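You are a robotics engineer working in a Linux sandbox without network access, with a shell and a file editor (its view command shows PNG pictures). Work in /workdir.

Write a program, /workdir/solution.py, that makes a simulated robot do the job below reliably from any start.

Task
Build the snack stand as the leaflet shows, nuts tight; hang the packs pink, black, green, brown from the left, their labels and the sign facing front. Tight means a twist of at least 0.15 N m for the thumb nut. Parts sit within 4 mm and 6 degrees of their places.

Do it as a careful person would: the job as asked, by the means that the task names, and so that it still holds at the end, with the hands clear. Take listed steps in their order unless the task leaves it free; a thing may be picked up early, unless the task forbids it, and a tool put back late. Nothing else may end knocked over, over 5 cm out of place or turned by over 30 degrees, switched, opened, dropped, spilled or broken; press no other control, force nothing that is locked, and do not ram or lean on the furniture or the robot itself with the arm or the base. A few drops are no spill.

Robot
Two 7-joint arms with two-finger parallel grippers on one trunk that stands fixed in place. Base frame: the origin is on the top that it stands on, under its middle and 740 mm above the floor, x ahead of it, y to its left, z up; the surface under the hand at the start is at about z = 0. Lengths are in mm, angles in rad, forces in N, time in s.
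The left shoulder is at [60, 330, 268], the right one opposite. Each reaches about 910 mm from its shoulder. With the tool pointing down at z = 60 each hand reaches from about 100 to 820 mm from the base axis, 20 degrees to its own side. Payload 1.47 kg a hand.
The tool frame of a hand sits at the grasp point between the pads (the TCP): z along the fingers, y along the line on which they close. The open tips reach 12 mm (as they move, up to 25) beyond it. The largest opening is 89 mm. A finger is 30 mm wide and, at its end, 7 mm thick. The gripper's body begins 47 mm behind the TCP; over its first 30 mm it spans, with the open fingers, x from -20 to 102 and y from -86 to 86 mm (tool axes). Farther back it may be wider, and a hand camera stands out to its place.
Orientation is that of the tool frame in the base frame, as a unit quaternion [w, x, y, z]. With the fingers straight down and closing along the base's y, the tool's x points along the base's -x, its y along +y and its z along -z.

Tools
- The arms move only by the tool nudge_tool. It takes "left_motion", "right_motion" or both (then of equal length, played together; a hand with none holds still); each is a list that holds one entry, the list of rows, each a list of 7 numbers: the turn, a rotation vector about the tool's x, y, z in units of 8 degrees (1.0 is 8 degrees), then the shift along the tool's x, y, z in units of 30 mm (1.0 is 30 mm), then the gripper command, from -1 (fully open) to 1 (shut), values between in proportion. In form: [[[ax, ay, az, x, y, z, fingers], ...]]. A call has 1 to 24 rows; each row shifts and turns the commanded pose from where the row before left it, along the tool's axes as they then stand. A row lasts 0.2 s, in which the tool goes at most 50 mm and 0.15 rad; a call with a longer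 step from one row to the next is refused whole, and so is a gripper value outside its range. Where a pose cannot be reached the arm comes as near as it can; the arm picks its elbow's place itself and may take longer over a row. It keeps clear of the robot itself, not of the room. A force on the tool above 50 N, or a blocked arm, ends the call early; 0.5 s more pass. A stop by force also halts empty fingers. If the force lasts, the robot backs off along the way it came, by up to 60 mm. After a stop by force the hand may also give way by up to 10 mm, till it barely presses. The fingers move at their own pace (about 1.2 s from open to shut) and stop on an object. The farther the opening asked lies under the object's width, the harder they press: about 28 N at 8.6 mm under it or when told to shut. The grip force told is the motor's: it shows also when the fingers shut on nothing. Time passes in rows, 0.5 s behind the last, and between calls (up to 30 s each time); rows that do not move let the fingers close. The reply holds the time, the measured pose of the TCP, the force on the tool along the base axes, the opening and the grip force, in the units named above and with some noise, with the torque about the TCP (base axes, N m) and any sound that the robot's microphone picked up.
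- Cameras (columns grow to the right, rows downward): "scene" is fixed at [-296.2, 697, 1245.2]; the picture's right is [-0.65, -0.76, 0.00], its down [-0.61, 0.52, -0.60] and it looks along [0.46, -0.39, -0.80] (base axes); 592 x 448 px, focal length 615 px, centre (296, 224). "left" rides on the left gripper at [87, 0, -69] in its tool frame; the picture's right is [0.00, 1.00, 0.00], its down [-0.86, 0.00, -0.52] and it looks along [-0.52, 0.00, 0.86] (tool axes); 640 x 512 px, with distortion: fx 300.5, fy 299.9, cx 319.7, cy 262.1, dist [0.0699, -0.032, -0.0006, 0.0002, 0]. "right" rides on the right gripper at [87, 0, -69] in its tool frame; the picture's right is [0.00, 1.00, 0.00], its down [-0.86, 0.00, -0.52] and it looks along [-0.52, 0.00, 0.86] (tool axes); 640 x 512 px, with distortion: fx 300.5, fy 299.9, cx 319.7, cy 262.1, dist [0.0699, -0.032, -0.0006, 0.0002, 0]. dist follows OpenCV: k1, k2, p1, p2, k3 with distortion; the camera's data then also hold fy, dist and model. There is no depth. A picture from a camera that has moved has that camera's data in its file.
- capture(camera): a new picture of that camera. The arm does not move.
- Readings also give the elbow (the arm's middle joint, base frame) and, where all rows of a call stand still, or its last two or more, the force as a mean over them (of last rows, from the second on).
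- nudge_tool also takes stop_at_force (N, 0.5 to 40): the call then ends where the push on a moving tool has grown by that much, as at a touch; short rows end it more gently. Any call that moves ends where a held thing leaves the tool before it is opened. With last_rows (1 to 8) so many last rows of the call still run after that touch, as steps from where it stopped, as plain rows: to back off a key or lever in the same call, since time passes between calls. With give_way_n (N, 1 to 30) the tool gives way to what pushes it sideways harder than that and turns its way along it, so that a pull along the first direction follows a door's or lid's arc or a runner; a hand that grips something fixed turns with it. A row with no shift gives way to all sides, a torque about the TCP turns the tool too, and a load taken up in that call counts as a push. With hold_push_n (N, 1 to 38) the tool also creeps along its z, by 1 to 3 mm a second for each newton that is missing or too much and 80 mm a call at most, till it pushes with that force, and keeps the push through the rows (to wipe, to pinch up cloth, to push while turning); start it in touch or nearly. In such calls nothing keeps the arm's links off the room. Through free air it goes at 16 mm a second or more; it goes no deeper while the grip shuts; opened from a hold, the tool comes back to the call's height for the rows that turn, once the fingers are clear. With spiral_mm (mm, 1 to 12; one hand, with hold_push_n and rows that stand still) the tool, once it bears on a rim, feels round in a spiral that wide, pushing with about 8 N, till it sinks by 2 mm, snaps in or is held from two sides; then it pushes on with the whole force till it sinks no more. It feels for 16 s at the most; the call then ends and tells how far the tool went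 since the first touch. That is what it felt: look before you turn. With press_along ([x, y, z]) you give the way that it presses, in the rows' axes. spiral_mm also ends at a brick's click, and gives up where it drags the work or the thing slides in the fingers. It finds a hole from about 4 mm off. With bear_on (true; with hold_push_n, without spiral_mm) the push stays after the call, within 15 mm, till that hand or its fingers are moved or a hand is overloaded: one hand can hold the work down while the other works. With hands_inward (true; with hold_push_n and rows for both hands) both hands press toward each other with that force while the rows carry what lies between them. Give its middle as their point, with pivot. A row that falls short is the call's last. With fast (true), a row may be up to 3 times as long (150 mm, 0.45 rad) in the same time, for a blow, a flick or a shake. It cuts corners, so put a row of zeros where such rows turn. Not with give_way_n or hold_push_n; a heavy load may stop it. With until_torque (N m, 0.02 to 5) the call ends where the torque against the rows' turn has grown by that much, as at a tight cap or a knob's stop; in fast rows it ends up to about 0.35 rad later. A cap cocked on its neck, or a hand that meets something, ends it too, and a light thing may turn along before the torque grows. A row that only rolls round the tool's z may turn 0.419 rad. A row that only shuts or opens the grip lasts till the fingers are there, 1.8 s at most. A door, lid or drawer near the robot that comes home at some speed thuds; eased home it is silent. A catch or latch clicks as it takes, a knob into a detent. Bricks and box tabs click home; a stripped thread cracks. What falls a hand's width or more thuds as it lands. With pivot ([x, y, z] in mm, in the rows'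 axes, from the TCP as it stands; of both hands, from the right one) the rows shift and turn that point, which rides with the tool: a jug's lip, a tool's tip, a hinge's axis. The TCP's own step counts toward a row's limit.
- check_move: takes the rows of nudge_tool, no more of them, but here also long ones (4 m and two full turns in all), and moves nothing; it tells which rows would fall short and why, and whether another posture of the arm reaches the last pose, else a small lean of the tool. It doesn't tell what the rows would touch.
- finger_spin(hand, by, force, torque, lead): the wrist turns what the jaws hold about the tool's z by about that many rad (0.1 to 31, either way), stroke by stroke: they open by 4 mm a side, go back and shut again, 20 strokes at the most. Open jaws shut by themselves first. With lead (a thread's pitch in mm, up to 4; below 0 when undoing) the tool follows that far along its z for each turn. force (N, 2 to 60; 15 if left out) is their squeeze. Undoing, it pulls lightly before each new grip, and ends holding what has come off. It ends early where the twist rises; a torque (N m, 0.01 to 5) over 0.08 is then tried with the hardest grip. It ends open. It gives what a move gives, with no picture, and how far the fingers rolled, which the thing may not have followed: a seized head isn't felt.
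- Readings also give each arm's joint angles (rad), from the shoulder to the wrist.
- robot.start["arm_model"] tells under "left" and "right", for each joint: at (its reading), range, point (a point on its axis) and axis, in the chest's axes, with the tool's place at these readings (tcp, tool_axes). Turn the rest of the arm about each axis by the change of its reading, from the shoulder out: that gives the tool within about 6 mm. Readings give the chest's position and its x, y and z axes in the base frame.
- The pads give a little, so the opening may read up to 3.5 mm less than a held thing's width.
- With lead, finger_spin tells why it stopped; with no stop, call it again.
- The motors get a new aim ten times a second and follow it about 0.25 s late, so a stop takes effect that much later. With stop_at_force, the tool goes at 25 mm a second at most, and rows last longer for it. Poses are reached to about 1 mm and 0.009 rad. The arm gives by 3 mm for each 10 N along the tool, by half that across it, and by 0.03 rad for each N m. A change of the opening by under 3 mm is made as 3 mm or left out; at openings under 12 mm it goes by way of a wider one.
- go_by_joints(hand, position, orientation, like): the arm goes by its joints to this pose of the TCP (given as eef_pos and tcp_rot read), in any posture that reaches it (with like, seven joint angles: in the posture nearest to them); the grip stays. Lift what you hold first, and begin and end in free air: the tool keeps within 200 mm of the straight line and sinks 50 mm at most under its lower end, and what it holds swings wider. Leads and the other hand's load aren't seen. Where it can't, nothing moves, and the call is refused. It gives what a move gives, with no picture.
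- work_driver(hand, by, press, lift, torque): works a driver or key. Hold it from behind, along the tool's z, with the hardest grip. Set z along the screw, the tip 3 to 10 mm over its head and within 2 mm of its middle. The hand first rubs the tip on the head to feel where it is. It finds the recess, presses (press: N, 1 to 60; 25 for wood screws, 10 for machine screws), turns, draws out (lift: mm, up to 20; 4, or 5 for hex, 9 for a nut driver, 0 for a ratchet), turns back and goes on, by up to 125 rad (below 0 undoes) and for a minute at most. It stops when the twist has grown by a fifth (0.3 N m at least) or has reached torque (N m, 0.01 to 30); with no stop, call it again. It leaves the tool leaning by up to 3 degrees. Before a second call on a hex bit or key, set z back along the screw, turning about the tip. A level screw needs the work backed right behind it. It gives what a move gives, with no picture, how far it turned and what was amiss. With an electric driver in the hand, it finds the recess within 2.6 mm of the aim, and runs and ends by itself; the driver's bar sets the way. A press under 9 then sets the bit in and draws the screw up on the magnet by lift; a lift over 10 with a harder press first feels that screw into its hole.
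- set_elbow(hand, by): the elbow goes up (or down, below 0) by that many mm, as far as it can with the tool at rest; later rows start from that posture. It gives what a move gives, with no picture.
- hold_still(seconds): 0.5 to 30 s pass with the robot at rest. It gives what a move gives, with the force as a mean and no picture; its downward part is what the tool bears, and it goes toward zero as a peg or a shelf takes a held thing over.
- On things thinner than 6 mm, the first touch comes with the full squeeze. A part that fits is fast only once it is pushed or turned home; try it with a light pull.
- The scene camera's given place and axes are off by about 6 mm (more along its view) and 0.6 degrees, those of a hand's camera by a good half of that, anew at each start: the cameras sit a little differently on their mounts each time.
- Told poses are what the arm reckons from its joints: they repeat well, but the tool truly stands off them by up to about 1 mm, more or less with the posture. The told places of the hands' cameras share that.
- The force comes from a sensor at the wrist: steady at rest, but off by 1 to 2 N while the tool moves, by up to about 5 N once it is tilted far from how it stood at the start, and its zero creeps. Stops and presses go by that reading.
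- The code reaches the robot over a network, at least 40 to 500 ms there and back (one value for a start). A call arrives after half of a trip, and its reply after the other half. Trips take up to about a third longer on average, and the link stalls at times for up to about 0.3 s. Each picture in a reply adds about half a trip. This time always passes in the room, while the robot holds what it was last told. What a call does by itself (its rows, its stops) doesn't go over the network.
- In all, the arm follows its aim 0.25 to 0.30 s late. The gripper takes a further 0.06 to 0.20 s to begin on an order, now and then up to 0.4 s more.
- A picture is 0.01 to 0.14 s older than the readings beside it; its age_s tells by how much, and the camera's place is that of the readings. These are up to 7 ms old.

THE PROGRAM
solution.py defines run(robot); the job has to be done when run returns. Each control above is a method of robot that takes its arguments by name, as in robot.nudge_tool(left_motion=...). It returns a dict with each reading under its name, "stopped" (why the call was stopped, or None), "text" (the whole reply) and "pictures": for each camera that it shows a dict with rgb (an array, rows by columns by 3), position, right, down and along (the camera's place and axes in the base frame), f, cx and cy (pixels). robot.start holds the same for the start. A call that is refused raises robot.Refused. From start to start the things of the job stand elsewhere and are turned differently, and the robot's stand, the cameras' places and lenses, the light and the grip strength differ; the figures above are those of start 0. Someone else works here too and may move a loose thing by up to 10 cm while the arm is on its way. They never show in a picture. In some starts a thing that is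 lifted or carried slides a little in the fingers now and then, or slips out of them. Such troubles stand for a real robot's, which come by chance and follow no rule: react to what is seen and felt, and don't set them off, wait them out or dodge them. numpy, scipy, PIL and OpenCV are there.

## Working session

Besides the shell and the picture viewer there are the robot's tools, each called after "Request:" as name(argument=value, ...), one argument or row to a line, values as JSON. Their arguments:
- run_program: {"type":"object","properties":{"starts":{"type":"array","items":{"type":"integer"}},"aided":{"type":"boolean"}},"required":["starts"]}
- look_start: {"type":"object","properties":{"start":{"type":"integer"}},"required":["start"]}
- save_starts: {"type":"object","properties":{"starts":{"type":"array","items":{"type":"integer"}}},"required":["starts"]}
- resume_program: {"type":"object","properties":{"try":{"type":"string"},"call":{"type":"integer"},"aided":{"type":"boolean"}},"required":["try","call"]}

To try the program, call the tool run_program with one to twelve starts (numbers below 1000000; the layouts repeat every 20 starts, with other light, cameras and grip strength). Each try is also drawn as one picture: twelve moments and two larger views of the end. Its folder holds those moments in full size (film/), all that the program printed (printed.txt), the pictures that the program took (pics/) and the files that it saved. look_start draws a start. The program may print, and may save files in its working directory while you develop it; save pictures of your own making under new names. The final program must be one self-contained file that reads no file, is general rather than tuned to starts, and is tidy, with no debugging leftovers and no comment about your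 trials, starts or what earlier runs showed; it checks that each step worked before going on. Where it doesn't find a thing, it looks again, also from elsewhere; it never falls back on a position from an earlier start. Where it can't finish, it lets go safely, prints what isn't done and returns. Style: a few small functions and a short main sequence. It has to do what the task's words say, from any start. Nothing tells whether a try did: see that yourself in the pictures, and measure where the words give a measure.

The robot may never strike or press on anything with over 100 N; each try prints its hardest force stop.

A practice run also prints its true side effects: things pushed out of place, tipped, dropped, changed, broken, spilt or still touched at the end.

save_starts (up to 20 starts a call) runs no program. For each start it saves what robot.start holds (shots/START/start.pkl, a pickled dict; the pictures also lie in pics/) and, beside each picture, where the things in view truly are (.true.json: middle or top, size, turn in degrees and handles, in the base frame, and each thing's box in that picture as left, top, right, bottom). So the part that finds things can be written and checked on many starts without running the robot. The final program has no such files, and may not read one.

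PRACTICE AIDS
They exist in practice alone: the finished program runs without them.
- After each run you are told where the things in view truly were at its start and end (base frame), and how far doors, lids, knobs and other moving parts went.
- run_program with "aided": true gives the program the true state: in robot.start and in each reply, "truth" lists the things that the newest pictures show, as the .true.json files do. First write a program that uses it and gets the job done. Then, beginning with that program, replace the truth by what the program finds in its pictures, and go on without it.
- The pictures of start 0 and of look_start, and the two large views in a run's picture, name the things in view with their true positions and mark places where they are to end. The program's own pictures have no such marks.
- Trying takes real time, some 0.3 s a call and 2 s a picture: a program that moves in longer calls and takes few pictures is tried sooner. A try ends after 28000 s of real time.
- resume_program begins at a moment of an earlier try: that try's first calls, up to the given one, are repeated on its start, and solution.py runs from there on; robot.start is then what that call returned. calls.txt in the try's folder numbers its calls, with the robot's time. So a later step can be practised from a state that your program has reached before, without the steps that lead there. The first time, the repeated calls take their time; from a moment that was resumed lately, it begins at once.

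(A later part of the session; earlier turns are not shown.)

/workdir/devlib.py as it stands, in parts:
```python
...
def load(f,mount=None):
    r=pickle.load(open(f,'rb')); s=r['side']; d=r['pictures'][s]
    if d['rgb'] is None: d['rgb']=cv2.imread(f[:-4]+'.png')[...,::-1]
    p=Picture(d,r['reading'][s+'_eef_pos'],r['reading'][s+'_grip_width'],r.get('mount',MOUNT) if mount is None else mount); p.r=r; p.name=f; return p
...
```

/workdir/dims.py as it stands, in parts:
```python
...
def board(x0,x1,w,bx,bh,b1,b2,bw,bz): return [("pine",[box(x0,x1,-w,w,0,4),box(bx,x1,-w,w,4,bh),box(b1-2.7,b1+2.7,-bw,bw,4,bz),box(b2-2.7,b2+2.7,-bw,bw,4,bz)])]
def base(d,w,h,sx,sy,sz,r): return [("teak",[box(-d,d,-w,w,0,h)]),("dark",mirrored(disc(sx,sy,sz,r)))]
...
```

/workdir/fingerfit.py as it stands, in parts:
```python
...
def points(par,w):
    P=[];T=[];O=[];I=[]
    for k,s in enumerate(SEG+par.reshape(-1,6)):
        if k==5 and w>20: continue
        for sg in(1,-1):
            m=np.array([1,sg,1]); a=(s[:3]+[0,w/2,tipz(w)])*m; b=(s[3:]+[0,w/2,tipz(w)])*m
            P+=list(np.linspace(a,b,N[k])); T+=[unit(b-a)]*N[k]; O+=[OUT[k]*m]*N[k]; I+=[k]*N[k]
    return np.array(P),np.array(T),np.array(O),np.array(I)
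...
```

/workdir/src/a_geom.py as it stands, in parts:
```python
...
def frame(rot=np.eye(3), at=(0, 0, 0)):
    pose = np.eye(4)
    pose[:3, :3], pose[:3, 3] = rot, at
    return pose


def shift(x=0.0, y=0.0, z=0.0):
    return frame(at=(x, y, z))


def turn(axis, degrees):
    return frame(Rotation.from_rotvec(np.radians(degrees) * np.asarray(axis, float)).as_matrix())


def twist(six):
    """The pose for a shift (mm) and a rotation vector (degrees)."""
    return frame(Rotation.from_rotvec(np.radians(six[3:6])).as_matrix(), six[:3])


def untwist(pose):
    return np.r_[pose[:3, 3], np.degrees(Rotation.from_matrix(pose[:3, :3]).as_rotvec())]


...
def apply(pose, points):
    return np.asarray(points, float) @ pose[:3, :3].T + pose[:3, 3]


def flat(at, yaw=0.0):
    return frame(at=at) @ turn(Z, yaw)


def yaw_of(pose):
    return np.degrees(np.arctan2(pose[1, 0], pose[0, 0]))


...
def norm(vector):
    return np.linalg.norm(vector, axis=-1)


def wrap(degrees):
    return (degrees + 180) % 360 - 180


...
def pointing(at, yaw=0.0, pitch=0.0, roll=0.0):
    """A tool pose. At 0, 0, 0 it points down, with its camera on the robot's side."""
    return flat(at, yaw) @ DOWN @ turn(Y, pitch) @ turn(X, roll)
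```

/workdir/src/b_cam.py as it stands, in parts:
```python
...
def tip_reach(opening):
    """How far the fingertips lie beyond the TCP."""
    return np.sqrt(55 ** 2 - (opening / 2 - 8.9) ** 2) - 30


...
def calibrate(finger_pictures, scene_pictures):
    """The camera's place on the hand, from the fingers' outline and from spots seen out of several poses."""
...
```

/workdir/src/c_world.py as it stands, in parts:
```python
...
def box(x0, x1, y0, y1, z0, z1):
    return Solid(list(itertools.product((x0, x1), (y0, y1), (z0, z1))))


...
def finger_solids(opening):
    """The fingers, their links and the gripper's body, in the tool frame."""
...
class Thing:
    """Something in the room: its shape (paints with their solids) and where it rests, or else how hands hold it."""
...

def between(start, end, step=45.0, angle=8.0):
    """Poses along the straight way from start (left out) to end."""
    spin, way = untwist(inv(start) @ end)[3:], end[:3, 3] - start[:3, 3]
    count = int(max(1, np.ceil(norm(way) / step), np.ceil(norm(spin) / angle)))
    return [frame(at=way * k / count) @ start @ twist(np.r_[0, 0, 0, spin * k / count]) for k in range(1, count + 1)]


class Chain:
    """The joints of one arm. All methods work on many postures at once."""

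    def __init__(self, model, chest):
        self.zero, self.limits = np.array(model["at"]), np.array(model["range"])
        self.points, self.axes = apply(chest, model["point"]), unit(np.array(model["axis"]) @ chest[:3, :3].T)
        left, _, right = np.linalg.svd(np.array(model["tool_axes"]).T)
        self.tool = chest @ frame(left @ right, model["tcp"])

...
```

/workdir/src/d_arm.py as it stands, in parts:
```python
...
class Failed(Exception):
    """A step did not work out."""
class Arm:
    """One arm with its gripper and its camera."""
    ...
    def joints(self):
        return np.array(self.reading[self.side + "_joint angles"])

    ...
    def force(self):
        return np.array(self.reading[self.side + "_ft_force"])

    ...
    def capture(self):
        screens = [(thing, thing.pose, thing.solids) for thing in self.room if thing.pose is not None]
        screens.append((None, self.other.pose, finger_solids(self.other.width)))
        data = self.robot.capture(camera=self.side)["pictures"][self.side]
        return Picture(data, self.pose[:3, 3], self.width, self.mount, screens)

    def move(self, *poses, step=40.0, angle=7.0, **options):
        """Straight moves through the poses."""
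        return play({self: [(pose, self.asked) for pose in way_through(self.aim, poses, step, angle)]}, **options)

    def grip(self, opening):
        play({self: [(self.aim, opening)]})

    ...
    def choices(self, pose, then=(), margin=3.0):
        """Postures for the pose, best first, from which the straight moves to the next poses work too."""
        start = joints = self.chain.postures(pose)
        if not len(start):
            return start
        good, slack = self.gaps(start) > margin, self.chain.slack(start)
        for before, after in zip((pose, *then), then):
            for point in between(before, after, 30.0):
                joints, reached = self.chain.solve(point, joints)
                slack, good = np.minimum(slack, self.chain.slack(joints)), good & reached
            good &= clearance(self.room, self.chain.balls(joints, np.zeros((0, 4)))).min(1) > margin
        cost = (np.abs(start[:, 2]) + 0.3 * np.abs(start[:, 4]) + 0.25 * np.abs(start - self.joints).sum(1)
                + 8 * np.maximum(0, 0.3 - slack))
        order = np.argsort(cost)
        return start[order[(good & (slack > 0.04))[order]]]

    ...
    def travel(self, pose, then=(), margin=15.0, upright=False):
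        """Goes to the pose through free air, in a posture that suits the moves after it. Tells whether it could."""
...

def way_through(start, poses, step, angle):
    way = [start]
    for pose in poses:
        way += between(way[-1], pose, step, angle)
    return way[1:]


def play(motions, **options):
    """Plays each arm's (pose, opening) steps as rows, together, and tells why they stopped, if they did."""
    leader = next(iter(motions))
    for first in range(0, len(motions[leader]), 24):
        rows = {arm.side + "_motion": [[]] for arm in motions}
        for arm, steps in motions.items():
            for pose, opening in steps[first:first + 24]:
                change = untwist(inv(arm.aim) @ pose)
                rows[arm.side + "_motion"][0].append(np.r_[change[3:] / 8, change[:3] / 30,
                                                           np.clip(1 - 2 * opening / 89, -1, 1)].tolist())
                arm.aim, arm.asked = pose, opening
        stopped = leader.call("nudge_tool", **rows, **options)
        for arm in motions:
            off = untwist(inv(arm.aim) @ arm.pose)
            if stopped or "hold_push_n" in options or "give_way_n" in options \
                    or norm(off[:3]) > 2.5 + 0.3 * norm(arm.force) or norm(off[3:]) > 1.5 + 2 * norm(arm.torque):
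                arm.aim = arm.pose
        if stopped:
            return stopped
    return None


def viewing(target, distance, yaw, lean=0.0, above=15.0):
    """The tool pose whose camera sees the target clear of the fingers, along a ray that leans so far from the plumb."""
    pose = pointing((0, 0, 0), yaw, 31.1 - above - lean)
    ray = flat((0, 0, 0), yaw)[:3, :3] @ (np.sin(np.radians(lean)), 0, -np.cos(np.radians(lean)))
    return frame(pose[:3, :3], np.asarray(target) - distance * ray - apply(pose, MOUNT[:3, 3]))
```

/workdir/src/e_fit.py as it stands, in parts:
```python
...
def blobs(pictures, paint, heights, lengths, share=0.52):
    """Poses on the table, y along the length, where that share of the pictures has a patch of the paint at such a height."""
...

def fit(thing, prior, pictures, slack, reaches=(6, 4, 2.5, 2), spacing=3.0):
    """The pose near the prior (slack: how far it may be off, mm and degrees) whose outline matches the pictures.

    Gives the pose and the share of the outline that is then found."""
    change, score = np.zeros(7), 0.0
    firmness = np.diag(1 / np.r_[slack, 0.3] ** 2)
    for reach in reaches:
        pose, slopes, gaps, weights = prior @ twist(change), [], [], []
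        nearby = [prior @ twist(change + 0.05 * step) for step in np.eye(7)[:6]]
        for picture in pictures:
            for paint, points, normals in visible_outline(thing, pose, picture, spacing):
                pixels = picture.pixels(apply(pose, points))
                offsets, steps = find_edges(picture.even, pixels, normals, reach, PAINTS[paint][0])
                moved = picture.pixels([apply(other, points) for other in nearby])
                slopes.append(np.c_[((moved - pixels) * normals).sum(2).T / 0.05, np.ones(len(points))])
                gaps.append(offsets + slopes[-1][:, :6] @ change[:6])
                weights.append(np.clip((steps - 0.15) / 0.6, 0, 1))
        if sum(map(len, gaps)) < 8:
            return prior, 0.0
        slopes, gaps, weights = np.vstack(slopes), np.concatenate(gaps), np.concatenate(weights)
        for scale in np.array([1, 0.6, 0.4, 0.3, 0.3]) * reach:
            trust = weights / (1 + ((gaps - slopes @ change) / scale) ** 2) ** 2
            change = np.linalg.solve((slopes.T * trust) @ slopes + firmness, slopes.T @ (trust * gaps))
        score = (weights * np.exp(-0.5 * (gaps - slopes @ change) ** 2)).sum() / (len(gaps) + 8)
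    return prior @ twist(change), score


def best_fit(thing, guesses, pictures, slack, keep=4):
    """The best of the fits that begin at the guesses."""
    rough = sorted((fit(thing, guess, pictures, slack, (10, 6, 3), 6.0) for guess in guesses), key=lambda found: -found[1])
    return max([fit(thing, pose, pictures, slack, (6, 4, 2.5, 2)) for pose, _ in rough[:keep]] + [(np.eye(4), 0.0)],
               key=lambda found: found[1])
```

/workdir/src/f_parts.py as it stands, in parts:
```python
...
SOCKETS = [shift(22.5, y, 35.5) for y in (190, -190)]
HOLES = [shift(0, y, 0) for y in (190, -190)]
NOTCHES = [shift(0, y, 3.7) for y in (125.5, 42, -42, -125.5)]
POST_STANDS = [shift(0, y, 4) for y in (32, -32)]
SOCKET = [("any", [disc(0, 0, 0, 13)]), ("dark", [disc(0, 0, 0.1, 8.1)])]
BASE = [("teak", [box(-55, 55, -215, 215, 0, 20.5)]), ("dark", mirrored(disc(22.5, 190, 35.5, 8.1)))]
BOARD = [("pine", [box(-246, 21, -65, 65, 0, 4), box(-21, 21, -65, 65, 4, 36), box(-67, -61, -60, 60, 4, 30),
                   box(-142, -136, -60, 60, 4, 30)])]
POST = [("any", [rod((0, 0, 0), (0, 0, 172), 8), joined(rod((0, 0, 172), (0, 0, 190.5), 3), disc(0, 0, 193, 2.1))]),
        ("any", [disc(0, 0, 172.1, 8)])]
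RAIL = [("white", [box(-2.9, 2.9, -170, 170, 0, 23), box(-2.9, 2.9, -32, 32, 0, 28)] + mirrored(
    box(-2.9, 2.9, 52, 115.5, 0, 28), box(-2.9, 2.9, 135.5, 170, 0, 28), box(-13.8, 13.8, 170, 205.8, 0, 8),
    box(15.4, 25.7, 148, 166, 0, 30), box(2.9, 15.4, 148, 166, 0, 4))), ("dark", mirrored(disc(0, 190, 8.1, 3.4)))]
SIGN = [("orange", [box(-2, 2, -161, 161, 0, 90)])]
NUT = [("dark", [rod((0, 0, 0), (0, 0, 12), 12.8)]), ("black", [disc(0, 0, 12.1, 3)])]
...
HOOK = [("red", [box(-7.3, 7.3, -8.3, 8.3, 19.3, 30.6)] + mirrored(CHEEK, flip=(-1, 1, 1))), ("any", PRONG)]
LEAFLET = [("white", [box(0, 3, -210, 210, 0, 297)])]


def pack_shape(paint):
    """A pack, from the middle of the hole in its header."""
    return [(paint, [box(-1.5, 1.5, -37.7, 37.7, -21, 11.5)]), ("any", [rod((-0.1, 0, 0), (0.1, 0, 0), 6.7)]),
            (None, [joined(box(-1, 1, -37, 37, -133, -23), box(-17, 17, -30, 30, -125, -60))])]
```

View /workdir/tmp/a.png

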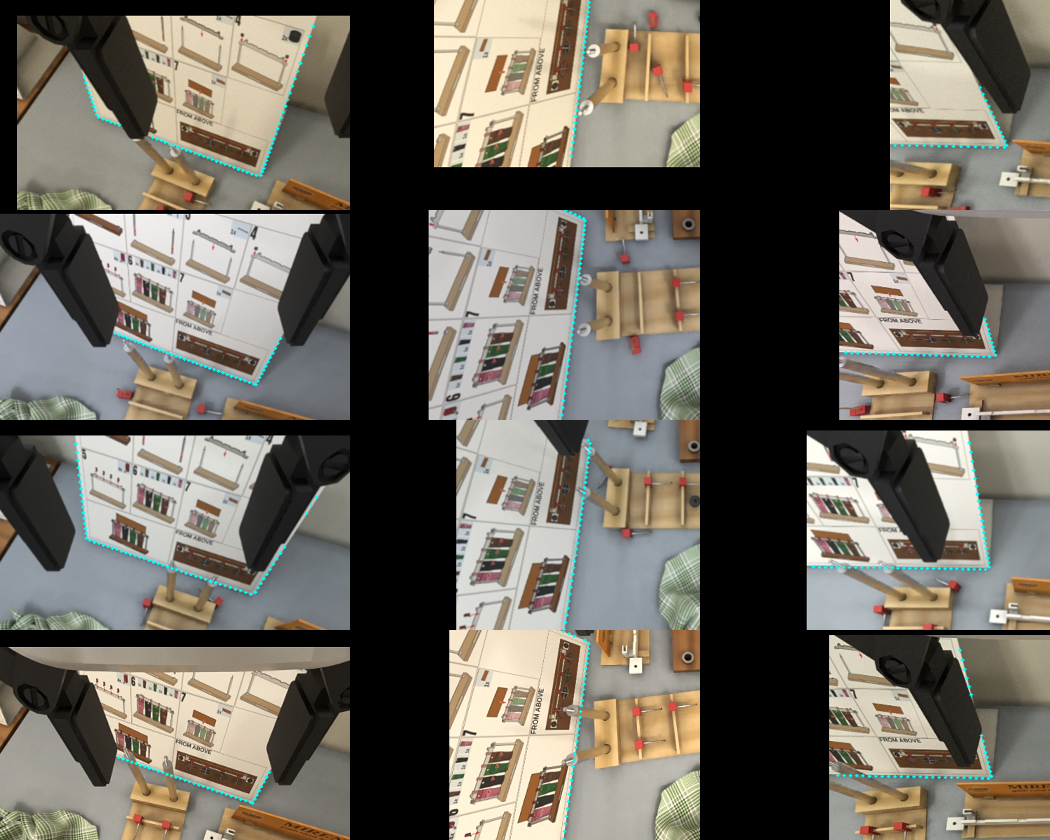

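```bash
cd /workdir && python3 - <<'E'
s=open('src/e_fit.py').read()
s=s.replace('''def fit(thing, prior, pictures, slack, reaches=(6, 4, 2.5, 2), spacing=3.0):
    """The pose near the prior (slack: how far it may be off, mm and degrees) whose outline matches the pictures.

    Gives the pose and the share of the outline that is then found."""
    change, score = np.zeros(7), 0.0
''','''def fit(thing, prior, pictures, slack, about=np.eye(4), reaches=(6, 4, 2.5, 2), spacing=3.0):
    """The pose near the prior whose outline matches the pictures, and the share of the outline that is then found.

    slack tells how far the prior may be off (mm, degrees), along and about the axes of a frame on the thing."""
    def changed(six):
        return prior @ about @ twist(six) @ inv(about)

    change, score = np.zeros(7), 0.0
''')
s=s.replace("pose, slopes, gaps, weights = prior @ twist(change), [], [], []","pose, slopes, gaps, weights = changed(change), [], [], []")
s=s.replace("[prior @ twist(change + 0.05 * step) for","[changed(change + 0.05 * step) for").replace("return prior @ twist(change), score","return changed(change), score")
a=s.index('def best_fit')
s=s[:a]+'''def best_fit(thing, guesses, pictures, slack, about=np.eye(4)):
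    """The best of the fits that begin at the guesses."""
    rough = sorted((fit(thing, guess, pictures, slack, about, (10, 6, 3), 6.0) for guess in guesses), key=lambda found: -found[1])
    return max([fit(thing, pose, pictures, slack, about) for pose, _ in rough[:4]] + [(np.eye(4), 0.0)],
               key=lambda found: found[1])
'''
open('src/e_fit.py','w').write(s)

s=open('src/c_world.py').read()
a=s.index('def between'); b=s.index('class Chain')
s=s[:a]+'''def stages(start, end, step, angle=7.0):
    """How many steps of at most so many mm and degrees lead from start to end."""
    change = untwist(inv(start) @ end)
    return int(max(1, np.ceil(norm(change[:3]) / step), np.ceil(norm(change[3:]) / angle)))


def between(start, end, count):
    """So many poses along the straight way from start (left out) to end."""
    spin, way = untwist(inv(start) @ end)[3:], end[:3, 3] - start[:3, 3]
    return [frame(at=way * k / count) @ start @ twist(np.r_[0, 0, 0, spin * k / count]) for k in range(1, count + 1)]


'''+s[b:]
open('src/c_world.py','w').write(s)

s=open('src/d_arm.py').read()
a=s.index('    def move('); b=s.index('    def grip(')
s=s[:a]+'''    def move(self, pose, step=30.0, **options):
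        return move({self: pose}, step, **options)

'''+s[b:]
s=s.replace("for point in between(before, after, 30.0):","for point in between(before, after, stages(before, after, 30.0)):")
a=s.index('def way_through'); b=s.index('def play(')
s=s[:a]+s[b:]
a=s.index('def viewing')
s=s[:a]+'''def move(goals, step=30.0, **options):
    """Moves hands straight to their goals, together."""
    count = max(stages(arm.aim, goal, step) for arm, goal in goals.items())
    return play({arm: [(pose, arm.asked) for pose in between(arm.aim, goal, count)] for arm, goal in goals.items()}, **options)


'''+s[a:]
open('src/d_arm.py','w').write(s)

s=open('src/f_parts.py').read()
s=s.replace("LEAFLET = [(\"white\", [box(0, 3, -210, 210, 0, 297)])]","LEAFLET = [(\"white\", [box(0, 3, -210, 210, 0, 297)])]\nWALLS = [(None, [box(-200, 900, -900, 900, -100, 0), box(680, 900, -900, 900, 0, 1200), box(430, 900, -900, 900, 730, 1200),\n                 box(-65, 60, -55, 55, 0, 130), box(-60, 40, -35, 35, 0, 800), box(-80, 160, -70, 70, 760, 1100)])]")
open('src/f_parts.py','w').write(s)
E
cat > src/g_find.py <<'E'


# ---------------------------------------------------------------- finding the parts

LEVEL = (15, 15, 0.5, 0.5, 0.5, 5)
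BOTH_WAYS = (np.eye(4), turn(Z, 180))
HOOK_WAYS = [turn(Z, yaw) @ shift(z=height) @ lie @ shift(z=-17) for yaw in range(0, 360, 30)
             for lie, height in ((np.eye(4), 22), (turn(X, 90), 10), (turn(X, -90), 10), (turn(Y, 90), 10))]
OVERVIEWS = {"left": (((320, 170), 20), ((330, 280), 130), ((330, 290), -90)),
             "right": (((330, -60), 0), ((330, -280), -90), ((350, -220), 180))}


class Part(Thing):
    """A thing to look for: at which heights and how long its paint shows, and the ways in which it may lie there."""

    def __init__(self, name, shape, heights=(), lengths=(0, 0), ways=(), slack=LEVEL):
        super().__init__(name, shape)
        self.heights, self.lengths, self.ways, self.slack = heights, lengths, ways, slack

    def spots(self, pictures, share=0.52):
        return blobs(pictures, self.shape[0][0], self.heights, self.lengths, share)

    def spot(self, pictures, near=None):
        """Takes its pose from the pictures, if they show it (near that point), and tells whether they do."""
        for share in (0.52, 0.3):
            spots = [spot for spot in self.spots(pictures, share) if near is None or norm((spot[:3, 3] - near)[:2]) < 22]
            pose, score = best_fit(self, [spot @ way for spot in spots for way in self.ways], pictures, self.slack)
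            note(self.name, "spot", len(spots), pose, score)
            if score > 0.55:
                self.rest = pose
                return True
        return False

    def check(self, pictures, slack, about=np.eye(4)):
        """Refines its pose from the pictures, and tells whether they show it where it was."""
        pose, score = fit(self, self.rest, pictures, slack, about, (10, 6, 4, 2.5, 2))
        note(self.name, "check", pose, score, untwist(inv(self.rest) @ pose))
        if score > 0.45:
            self.rest = pose
        return score > 0.45


def look(arm, target, distance=230.0, lean=25.0, yaws=(-90, 90, 0, 180, -135, 135, -45, 45), count=2):
    """Pictures of the target from different sides."""
    taken = {}
    for yaw in yaws:
        if len(taken) < count and all(abs(wrap(yaw - other)) > 80 for other in taken) \
                and arm.travel(viewing(target, distance, yaw, lean)):
            taken[yaw] = arm.capture()
    return list(taken.values())


def park(arm):
    side = np.sign(arm.chain.points[0][1])
    if not arm.travel(pointing((170, 330 * side, 490), -120 * side)):
        raise Failed(f"the {arm.side} arm finds no free way back")


def overview(arm, turned=0.0):
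    """Pictures of the arm's half of the table. The first ones also tell how the camera sits on the hand."""
    arm.grip(89)
    pictures = [picture for (x, y), yaw in OVERVIEWS[arm.side] for picture in look(
        arm, (x, y, 0), 470, 0, yaw + turned + np.array([0, 30, -30, 60, -60]), 1)]
    if arm.mount is MOUNT and len(pictures) > 1:
        arm.grip(14)
        arm.mount = calibrate([pictures[-1], arm.capture()], pictures)
        arm.grip(89)
    park(arm)
    return pictures
E
cat > src/h_hands.py <<'E'


# ---------------------------------------------------------------- taking, carrying and letting go

IN_HAND = (1.5, 0.4, 1.5, 0.6, 3, 0.6)


def grasp_at(point, width, yaw=0.0, pitch=0.0):
    """The tool pose that has the middle of its fingertips at the point, when the jaws are that far apart."""
    return pointing(point, yaw, pitch) @ shift(z=-tip_reach(width))


def approach(pose):
    """The poses by which a hand comes to a grasp: high over it, just short of it, and there."""
    short = pose @ shift(z=-25)
    return shift(z=max(20, 98 - short[2, 3])) @ short, short, pose


def take(part, grasps, width, opening, slack):
    """Grips the part with each hand at its grasp (in the part's frame). Tells whether the hands have it."""
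    seen = {}
    for arm, grasp in grasps.items():
        arm.grip(opening)
        high, *rest = approach(part.pose @ grasp)
        if not arm.travel(high, rest):
            raise Failed(f"the {arm.side} hand can't reach the {part.name}")
    for arm, grasp in grasps.items():
        if not part.check([arm.capture()], slack):
            return False
        seen[arm] = approach(part.pose @ grasp)
    stopped = any(move({arm: poses[k] for arm, poses in seen.items()}, step, stop_at_force=6) for k, step in ((1, 5), (2, 3)))
    if not stopped:
        play({arm: [(arm.aim, 0)] for arm in grasps})
        if all(-3.6 < arm.width - width < 2 for arm in grasps):
            part.grips = {arm: inv(grasp) for arm, grasp in grasps.items()}
            return True
        play({arm: [(arm.aim, opening)] for arm in grasps})
    for k in (1, 0):
        move({arm: poses[k] for arm, poses in seen.items()})
    return False


def carry(part, goal, step=20.0, **options):
    """Moves the hands that hold the part so that it goes straight to the goal."""
    start = part.pose
    way = between(start, goal, stages(start, goal, step, step / 5))
    return play({arm: [(pose @ inv(start) @ arm.aim, arm.asked) for pose in way] for arm in part.grips}, **options)


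def actual(part, arm=None):
    """Where a held part is, by the measured place of (one of) its hands."""
    arm = arm or next(iter(part.grips))
    return arm.here @ part.grips[arm]


def regard(arm, part, picture):
    """Measures how the part sits in the hand."""
    about = inv(part.grips[arm])
    pose, score = fit(part, actual(part, arm), [picture], IN_HAND, about, (10, 6, 4, 2.5, 2))
    note(part.name, "in hand", pose, score, untwist(inv(actual(part, arm) @ about) @ pose @ about))
    part.grips[arm] = inv(arm.here) @ pose


def lower(part, goal, force, step=1.0):
    """Lowers a held part to the goal, or till it bears with that force. Tells how far over the goal it then is."""
    carry(part, shift(z=-0.5 - 0.3 * force) @ goal, step, stop_at_force=force)
    return actual(part)[2, 3] - goal[2, 3]


def let_go(part, opening, away=60.0):
    """Opens the hands that hold the part and draws them back."""
    hands, part.rest, part.grips = list(part.grips), actual(part), {}
    play({arm: [(arm.aim, opening)] for arm in hands})
    move({arm: arm.aim @ shift(z=-away) for arm in hands}, 12)


def dither(step, rings=2):
    """Small level shifts to try in turn, the first being none."""
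    return [shift()] + [shift(*(step * ring * np.array([np.cos(angle), np.sin(angle)])))
                        for ring in range(1, rings + 1) for angle in np.arange(6 * ring) * np.pi / 3 / ring]
E
cat > src/i_job.py <<'E'


# ---------------------------------------------------------------- the job

class Job:
    """The two arms and all that stands around them."""

    def __init__(self, robot):
        self.base = Part("base", BASE, [20], (380, 470), BOTH_WAYS)
        self.board = Part("parts board", BOARD, [4], (240, 320), [way @ turn(Z, 90) @ shift(112) for way in BOTH_WAYS])
        self.rail = Part("rail", RAIL, [30], (360, 470), [way @ shift(z=14) for way in BOTH_WAYS])
        self.sign = Part("sign", SIGN, [85], (250, 440), [shift(z=5)], (15, 15, 0.5, 0.5, 3, 5))
        self.leaflet = Part("leaflet", LEAFLET, [10], (400, 650), [shift(x, y, 6) @ turn(Y, 30) for x in (-95, -70)
                                                                   for y in (-60, -40, -20, 0)], (20, 20, 1, 1, 2, 3))
        self.posts = [Part("post", POST) for _ in SOCKETS]
        self.nuts = [Part("thumb nut", NUT, [12], (16, 40), [shift(z=2)], (6, 6, 3, 8, 8, 1)) for _ in HOLES]
        self.hooks = [Part("hook", HOOK, [10, 20, 30], (8, 60), HOOK_WAYS, (8, 8, 8, 15, 15, 15)) for _ in NOTCHES]
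        self.packs = [Part(paint + " pack", pack_shape(paint), [143], (55, 100), [shift(z=136.5)], (8, 8, 1, 1, 1, 8))
                      for paint in ("pink", "black", "green", "brown")]
        self.side_wall = Thing("side wall", [(None, [box(-500, 900, -400, 0, 0, 1200)])], shift(y=-520))
        self.clutter = Thing("clutter", [(None, [box(130, 680, -700, 700, -300, 0)])], shift(z=215))
        self.room = [Thing("walls", WALLS, np.eye(4)), self.side_wall, self.clutter, self.base, self.board, self.rail, self.sign,
                     self.leaflet, *self.posts, *self.nuts, *self.hooks, *self.packs]
        reading = dict(robot.start)
        self.left, self.right = (Arm(robot, side, reading, self.room) for side in ("left", "right"))
        self.left.other, self.right.other = self.right, self.left


def survey(job):
    """Finds the large things."""
    job.leaflet.rest = flat((480, 330, 0)) @ turn(Y, 30)
    job.pictures = overview(job.left) + overview(job.right)
    for part in (job.base, job.board, job.rail, job.sign, job.leaflet):
        if not part.spot(job.pictures):
            raise Failed(f"the {part.name} is not to be seen")
    for post, stand in zip(job.posts, POST_STANDS):
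        post.rest = job.board.rest @ stand
    find_packs(job)
    job.clutter.rest = shift(z=58)


def find_packs(job):
    spots = [spot[:3, 3] for pack in job.packs for spot in pack.spots(job.pictures[3:]) if spot[1, 3] < job.base.rest[1, 3] - 230]
    middle = np.mean(spots, 0) + 130 * Z
    job.side_wall.rest = shift(y=min(-520, middle[1] - 200))
    pictures = look(job.right, middle, 280, 40, (180, 0, 150, 30, -150, -30))
    for pack in job.packs:
        if not pack.spot(pictures):
            raise Failed(f"the {pack.name} is not to be seen")
    park(job.right)


def set_post(job, post, place):
    arm = job.left
    pictures = look(arm, apply(post.rest, (0, 0, 170)), 200, 25, (-90, 0, 90))
    post.check(pictures, (2, 2, 0.5, 1, 1, 0.1))
    if not take(post, {arm: grasp_at((0, 0, 143), 16)}, 16, 40, (1, 1, 0.3, 0.5, 0.5, 0.1)):
        raise Failed("the post was missed")
    carry(post, shift(z=70) @ post.pose, 8)
    socket = Part("socket", SOCKET)
    socket.rest = job.base.rest @ place
    for yaw in (0, -40, 40, -80, 80):
        poses = [flat(socket.rest[:3, 3] + height * Z, yaw) @ inv(post.grips[arm]) for height in (40, 4, -30)]
        if arm.travel(poses[0], poses[1:], upright=True):
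            break
    for height in (8, 3):
        carry(post, frame(post.pose[:3, :3], socket.rest[:3, 3] + height * Z))
        picture = arm.capture()
        regard(arm, post, picture)
        socket.check([picture], (3, 3, 0.1, 0.1, 0.1, 0.1))
        if height == 8:
            carry(post, flat(socket.rest[:3, 3] + height * Z, yaw_of(post.pose)))
    goal = frame(post.pose[:3, :3], socket.rest[:3, 3] - 29.5 * Z)
    for offset in dither(0.8):
        carry(post, offset @ shift(z=32) @ goal)
        left = lower(post, offset @ shift(z=22) @ goal, 4)
        note("left", left)
        if left < 3:
            break
    note("home", lower(post, offset @ goal, 20))
    let_go(post, 30)
E
cat > src/zdev.py <<'E'
# development wrappers: logging + picture dumps + checkpoints
import pickle,builtins,time,os,traceback
np.set_printoptions(precision=2,suppress=True,linewidth=200)
_log=open('log.txt','w')
def log(*a,**k): builtins.print(*a,**k,file=_log,flush=True)
def print(*a): log('PRINT',*a); builtins.print(*a)
def show(T): return f"{T[:3,3].round(1)} y{yaw_of(T):.1f} z{T[:3,2].round(3)[:2]}"
def note(*a): log('    *',*[show(x) if np.shape(x)==(4,4) else round(float(x),2) if isinstance(x,(float,np.floating)) else x for x in a])
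_N=[0]
_call=Arm.call
def call(self,control,**kw):
    _N[0]+=1
    try: s=_call(self,control,**kw)
    except self.robot.Refused as e:
        _N[0]-=1; log('   REFUSED',control,np.round(kw.get('position',[]),0),np.round(kw.get('like',[]),2),str(e)[:300]); raise
    o={k:v for k,v in kw.items() if k not in('left_motion','right_motion','position','orientation','like','hand')}
    r=self.reading; _TRUTH.append((_N[0],r.get('truth')))
    extra=[l for l in r['text'].split('\n') if not l.startswith(('t:','left_','right_','chest','left joints','right joints','stopped'))]
    for a in [self]+[self.other]*(self.other.side+'_motion' in kw):
        T=a.pose; n=len(kw.get(a.side+'_motion',[[]])[0])
        log(f"  #{_N[0]} {a.side[0]} {control[:5]}{n or ''} t{r['t']} p{T[:3,3].round(1)} y{yaw_of(T@DOWN):.1f} z{T[:3,2].round(3)[:2]} w{a.width}/{r[a.side+'_gripper_force']:.0f} F{a.force} M{a.torque}",(str(a.joints.round(1))+('' if np.abs(a.joints-kw['like']).max()<0.15 else ' UNLIKE '+str(np.round(kw['like'],1)))) if control[:2]=='go' else '',o or '',(s or '')[:170],' | '.join(extra)[:300])
    return s
Arm.call=call
_TRUTH=[]
_cap=Arm.capture
class _Spy:
    def __init__(s,robot): s.robot=robot
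    def capture(s,**k): s.r=s.robot.capture(**k); return s.r
def capture(self,name=None):
    _N[0]+=1
    robot=self.robot; self.robot=spy=_Spy(robot); p=_cap(self); self.robot=robot
    r=dict(spy.r); data=dict(r['pictures'][self.side]); r['pictures']={self.side:data}; p.truth=r.get('truth')
    r['side']=self.side; r['reading']={k:v for k,v in self.reading.items() if k not in('pictures','text','truth','arm_model')}; r['mount']=self.mount; r['aim']=self.aim
    r['things']=[(t.name,t.pose,{a.side:g for a,g in t.grips.items()}) for t in self.room]; r['other']=(self.other.pose,self.other.width)
    name=name or '%03d%s'%(_N[0],self.side[0]); p.name=name
    cv2.imwrite(name+'.png',data['rgb'][...,::-1]); data['rgb']=None
    pickle.dump(r,open(name+'.pkl','wb')); log(f'  #{_N[0]} picture',name)
    return p
Arm.capture=capture
def checkpoint(job,name):
    log(f'== {name} after call {_N[0]} t{job.left.reading["t"]} cpu{time.process_time():.0f}')
    pickle.dump(dict(n=_N[0],things=[(t.rest,{a.side:g for a,g in t.grips.items()}) for t in job.room],arms={a.side:(a.aim,a.asked,a.mount) for a in(job.left,job.right)},model=job.left.reading['arm_model'],reading={k:v for k,v in job.left.reading.items() if k not in('pictures','truth')},
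        pictures=[getattr(p,'name',None) for p in getattr(job,'pictures',[])],dir=getattr(job,'picdir',os.getcwd())),open(f'state_{name}.pkl','wb'))
def restore(robot,run,name):
    s=pickle.load(open(f'/workdir/runs/{run}/state_{name}.pkl','rb'))
    class R: start={**s['reading'],**robot.start}
    job=Job(R); _N[0]=s['n']
    for a in(job.left,job.right): a.robot=robot; a.aim,a.asked,a.mount=s['arms'][a.side]
    for t,(rest,g) in zip(job.room,s['things']): t.rest=rest; t.grips={getattr(job,k):v for k,v in g.items()}
    return job
E
cat > exp.py <<'E'
def run(robot):
    job=Job(robot)
    survey(job); checkpoint(job,'survey')
    for k in (0,1):
        set_post(job,job.posts[k],SOCKETS[k]); checkpoint(job,f'post{k}')
E
cat >> devlib.py <<'E'
def note(*a): pass
E
python3 -c "exec(open('devlib.py').read())"
```

```text
(no output)
```

Request:
run_program(
  starts=[112],
  aided=true,
)

```text
start 112: the program ran to its end; ended at 30 s after 22 calls; force stops 0; side effects: none; picture: runs/014_start112/film.png
truly, at the start (base frame, mm): stand base middle [305.0, -8.0, 18.0], turned -90.0 degrees; post middle [479.0, 346.0, 101.0], turned -92.0 degrees; post middle [476.0, 282.0, 101.0], turned -92.0 degrees; notched rail middle [433.0, -6.0, 29.0], turned -92.0 degrees; stand sign middle [491.0, -8.0, 50.0], turned -92.0 degrees; hook middle [316.0, 352.0, 27.0], turned -92.0 degrees; pink wafer hang pack middle [351.0, -328.0, 77.0], turned -95.0 degrees; hook middle [314.0, 288.0, 27.0], turned -92.0 degrees; spiral biscuit hang pack middle [227.0, -317.0, 77.0], turned -95.0 degrees; hook middle [391.0, 349.0, 26.0], turned -92.0 degrees; green wafer hang pack middle [413.0, -334.0, 77.0], turned -95.0 degrees; hook middle [389.0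, 285.0, 26.0], turned -92.0 degrees; chocolate wafer hang pack middle [290.0, -322.0, 77.0], turned -95.0 degrees; thumb nut middle [251.0, 354.0, 10.0], turned -92.0 degrees; thumb nut middle [249.0, 290.0, 10.0], turned -92.0 degrees; rail rest middle [455.0, -7.0, 13.0], turned -92.0 degrees
truly, at the end (base frame, mm): stand base middle [305.0, -8.0, 18.0], turned -90.0 degrees; post middle [479.0, 346.0, 101.0], turned -92.0 degrees; post middle [476.0, 282.0, 101.0], turned -92.0 degrees; notched rail middle [433.0, -6.0, 29.0], turned -92.0 degrees; stand sign middle [491.0, -8.0, 50.0], turned -92.0 degrees; hook middle [316.0, 352.0, 27.0], turned -92.0 degrees; pink wafer hang pack middle [351.0, -328.0, 77.0], turned -95.0 degrees; hook middle [314.0, 288.0, 27.0], turned -92.0 degrees; spiral biscuit hang pack middle [227.0, -317.0, 77.0], turned -95.0 degrees; hook middle [391.0, 349.0, 26.0], turned -92.0 degrees; green wafer hang pack middle [413.0, -334.0, 77.0], turned -95.0 degrees; hook middle [389.0, 285.0, 26.0], turned -92.0 degrees; chocolate wafer hang pack middle [290.0, -322.0, 77.0], turned -95.0 degrees; thumb nut middle [251.0, 354.0, 10.0], turned -92.0 degrees; thumb nut middle [249.0, 290.0, 10.0], turned -92.0 degrees
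CRASH Failed('the base is not to be seen')
```

```bash
cd /workdir && cat runs/014_start112/log.txt | cut -c1-220; ls runs/014_start112
```

```text
  #1 l nudge1 t0.8 p[386.7  61.8 285.9] y0.0 z[0. 0.] w88.8/0 F[0.1 0.1 0.1] M[-0.01  0.01  0.  ]    
  #2 l go_by t2.2 p[380.3 192.5 379.4] y20.1 z[-0.26 -0.1 ] w88.8/0 F[-0.1 -0.7 -0.3] M[ 0.12  0.01 -0.02] [ 0.4 -0.2 -0.1  1.8  0.2  1.8 -2.5]   
  #3 picture 003l
  #4 l go_by t4.8 p[288.4 329.7 379. ] y130.2 z[ 0.18 -0.21] w88.8/0 F[-0.2  0.   0.4] M[ 0.03 -0.01  0.01] [-0.2 -1.  -0.1  2.4  0.2  1.6 -1.1]   
  #5 picture 005l
  #6 l go_by t9.3 p[329.8 225.7 379.5] y-90.2 z[0.   0.28] w88.8/0 F[-0.2 -0.4  0. ] M[ 0.04 -0.03 -0.01] [ 0.5 -0.5  0.1  2.1 -0.2  1.7  2.1]   
  #7 picture 007l
  #8 l nudge1 t11.2 p[329.7 226.  379.4] y-90.2 z[0.   0.28] w14.4/0 F[-0.4 -0.3 -0.1] M[ 0.03 -0.05 -0.02]    
  #9 picture 009l
  #10 l nudge1 t13.7 p[329.7 225.9 379.3] y-90.2 z[0.   0.28] w88.8/0 F[-0.4 -0.4 -0.2] M[ 0.06 -0.06 -0.03]    
  #11 l go_by t15.5 p[170.  329.9 489.8] y-119.9 z[-0. -0.] w88.8/0 F[-0.2 -0.3 -0.2] M[ 0.06 -0.01 -0.01] [ 0.5 -1.  -0.1  1.9 -0.1  2.2  1.4]   
  #12 r nudge1 t16.2 p[ 388.2 -253.3  331.2] y0.0 z[0. 0.] w88.8/0 F[-0.1  0.   0.1] M[ 0.   -0.01  0.  ]    
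  #13 r go_by t18.0 p[394.3 -59.8 379.6] y-0.1 z[-0.28  0.  ] w88.8/0 F[-0.3 -0.1  0.5] M[ 0.   -0.06 -0.02] [ 0.7  0.1 -0.2  1.5  0.2  1.8 -2.5]   
  #14 picture 014r
  #15 r go_by t20.1 p[ 329.7 -344.1  379.2] y-90.2 z[-0.    0.28] w88.8/0 F[-0.1  0.2  0.1] M[-0.05  0.    0.  ] [-0.2 -0.6 -0.1  2.2  0.2  1.7 -1.8]   
  #16 picture 016r
  #17 r go_by t23.5 p[ 285.8 -220.2  379.3] y-179.9 z[ 0.27 -0.  ] w88.8/0 F[-0.1 -0.2 -0.1] M[0.03 0.   0.01] [ 0.3 -1.   0.2  2.4  0.   1.5  0.4]   
  #18 picture 018r
  #19 r nudge1 t25.6 p[ 285.8 -220.3  379.6] y-179.7 z[ 0.28 -0.  ] w13.6/0 F[-0.1  0.1  0. ] M[-0.02  0.   -0.01]    
  #20 picture 020r
  #21 r nudge1 t28.0 p[ 285.8 -220.3  379.4] y-179.7 z[ 0.28 -0.  ] w88.3/0 F[ 0.1 -0.1 -0.1] M[0.01 0.03 0.  ]    
  #22 r go_by t29.6 p[ 170.1 -330.1  490.6] y120.2 z[0.01 0.  ] w88.3/0 F[-0.1 -0.1  0.3] M[ 0.02  0.   -0.01] [-0.  -0.9  0.   1.9  0.   2.2  1. ]   
    * base spot 1 [306.  -8.   0.] y0.0 z[0. 0.] 0.0
    * base spot 2 [503.7 -28.6   0. ] y-2.3 z[0. 0.] 0.0
Traceback (most recent call last):
  File "solution.py", line 5, in run
    try: _run(robot)
         ~~~~^^^^^^^
  File "/workdir/exp.py", line 3, in run
    survey(job); checkpoint(job,'survey')
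    ~~~~~~^^^^^
  File "/workdir/src/i_job.py", line 35, in survey
    raise Failed(f"the {part.name} is not to be seen")
<run_path>.Failed: the base is not to be seen

003l.pkl
003l.png
005l.pkl
005l.png
007l.pkl
007l.png
009l.pkl
009l.png
014r.pkl
014r.png
016r.pkl
016r.png
018r.pkl
018r.png
020r.pkl
020r.png
calls.txt
film
film.png
log.txt
pics
printed.txt
solution.py
```

```bash
cd /workdir && sed -i 's/for thing in self.room if thing.pose is not None\]/for thing in self.room if thing.pose is not None and thing.shape[0][0]]/' src/d_arm.py && cat >> devlib.py <<'E'
class _R: start=pickle.load(open('/workdir/shots/0/start.pkl','rb'))
def loadj(run,n,job=None):
    """picture number n of a run with the job's state at that time"""
    f=glob.glob(f'/workdir/runs/{run}/{n:03d}?.pkl')[0]; p=load(f); r=p.r; job=job or Job(_R)
    for t,(name,pose,g) in zip(job.room,r['things']): t.rest=pose; t.grips={}; t.g=g
    p.screens+=[(t,t.rest,t.solids) for t in job.room if t.rest is not None and t.shape[0][0]]+[(None,r['other'][0],finger_solids(r['other'][1]))]
    p.here=frame(r['aim'][:3,:3],p.tool[:3,3]); p.job=job
    return p
def verbose():
    global note
    def note(*a): print('    *',*[show(x) if np.shape(x)==(4,4) else round(float(x),2) if isinstance(x,(float,np.floating)) else x for x in a])
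E
cat > lg <<'E'
#!/bin/bash
# lg run [from-pattern] [lines] : compact log view
f=$(ls -d /workdir/runs/$1* | tail -1)/log.txt
if [ -n "$2" ]; then sed -n "/$2/,\$p" $f; else cat $f; fi | head -${3:-400} | sed -E 's/\[ +/[/g; s/ +\]/]/g; s/ +/ /g; s/ M\[-?0\.[0-9]* -?0\.[0-9]* -?0\.[0-9]*\] \[/ [/; s/\{.stop_at_force.: ([0-9.]+)\}/saf\1/' | cut -c1-${W:-190}
E
chmod +x lg
```

```text
(no output)
```

Request:
run_program(
  starts=[112],
  aided=true,
)

```text
start 112: the program ran to its end; ended at 128 s after 78 calls; force stops 0; side effects: none; picture: runs/015_start112/film.png
truly, at the start (base frame, mm): stand base middle [305.0, -8.0, 18.0], turned -90.0 degrees; post middle [479.0, 346.0, 101.0], turned -92.0 degrees; post middle [476.0, 282.0, 101.0], turned -92.0 degrees; notched rail middle [433.0, -6.0, 29.0], turned -92.0 degrees; stand sign middle [491.0, -8.0, 50.0], turned -92.0 degrees; hook middle [316.0, 352.0, 27.0], turned -92.0 degrees; pink wafer hang pack middle [351.0, -328.0, 77.0], turned -95.0 degrees; hook middle [314.0, 288.0, 27.0], turned -92.0 degrees; spiral biscuit hang pack middle [227.0, -317.0, 77.0], turned -95.0 degrees; hook middle [391.0, 349.0, 26.0], turned -92.0 degrees; green wafer hang pack middle [413.0, -334.0, 77.0], turned -95.0 degrees; hook middle [389.0, 285.0, 26.0], turned -92.0 degrees; chocolate wafer hang pack middle [290.0, -322.0, 77.0], turned -95.0 degrees; thumb nut middle [251.0, 354.0, 10.0], turned -92.0 degrees; thumb nut middle [249.0, 290.0, 10.0], turned -92.0 degrees; rail rest middle [455.0, -7.0, 13.0], turned -92.0 degrees
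truly, at the end (base frame, mm): stand base middle [305.0, -8.0, 18.0], turned -90.0 degrees; post middle [326.0, 182.0, 103.0], turned -90.0 degrees; post middle [328.0, -198.0, 103.0], turned -90.0 degrees; notched rail middle [433.0, -6.0, 29.0], turned -92.0 degrees; stand sign middle [491.0, -8.0, 50.0], turned -92.0 degrees; hook middle [316.0, 352.0, 27.0], turned -92.0 degrees; pink wafer hang pack middle [351.0, -328.0, 77.0], turned -95.0 degrees; hook middle [314.0, 288.0, 27.0], turned -92.0 degrees; spiral biscuit hang pack middle [227.0, -317.0, 77.0], turned -95.0 degrees; hook middle [391.0, 349.0, 27.0], turned -92.0 degrees; green wafer hang pack middle [413.0, -334.0, 77.0], turned -95.0 degrees; hook middle [389.0, 285.0, 27.0], turned -92.0 degrees; chocolate wafer hang pack middle [290.0, -322.0, 77.0], turned -95.0 degrees; thumb nut middle [251.0, 354.0, 10.0], turned -92.0 degrees; thumb nut middle [249.0, 290.0, 10.0], turned -92.0 degrees; pouch tray middle [320.0, -325.0, 9.0], turned -95.0 degrees
```

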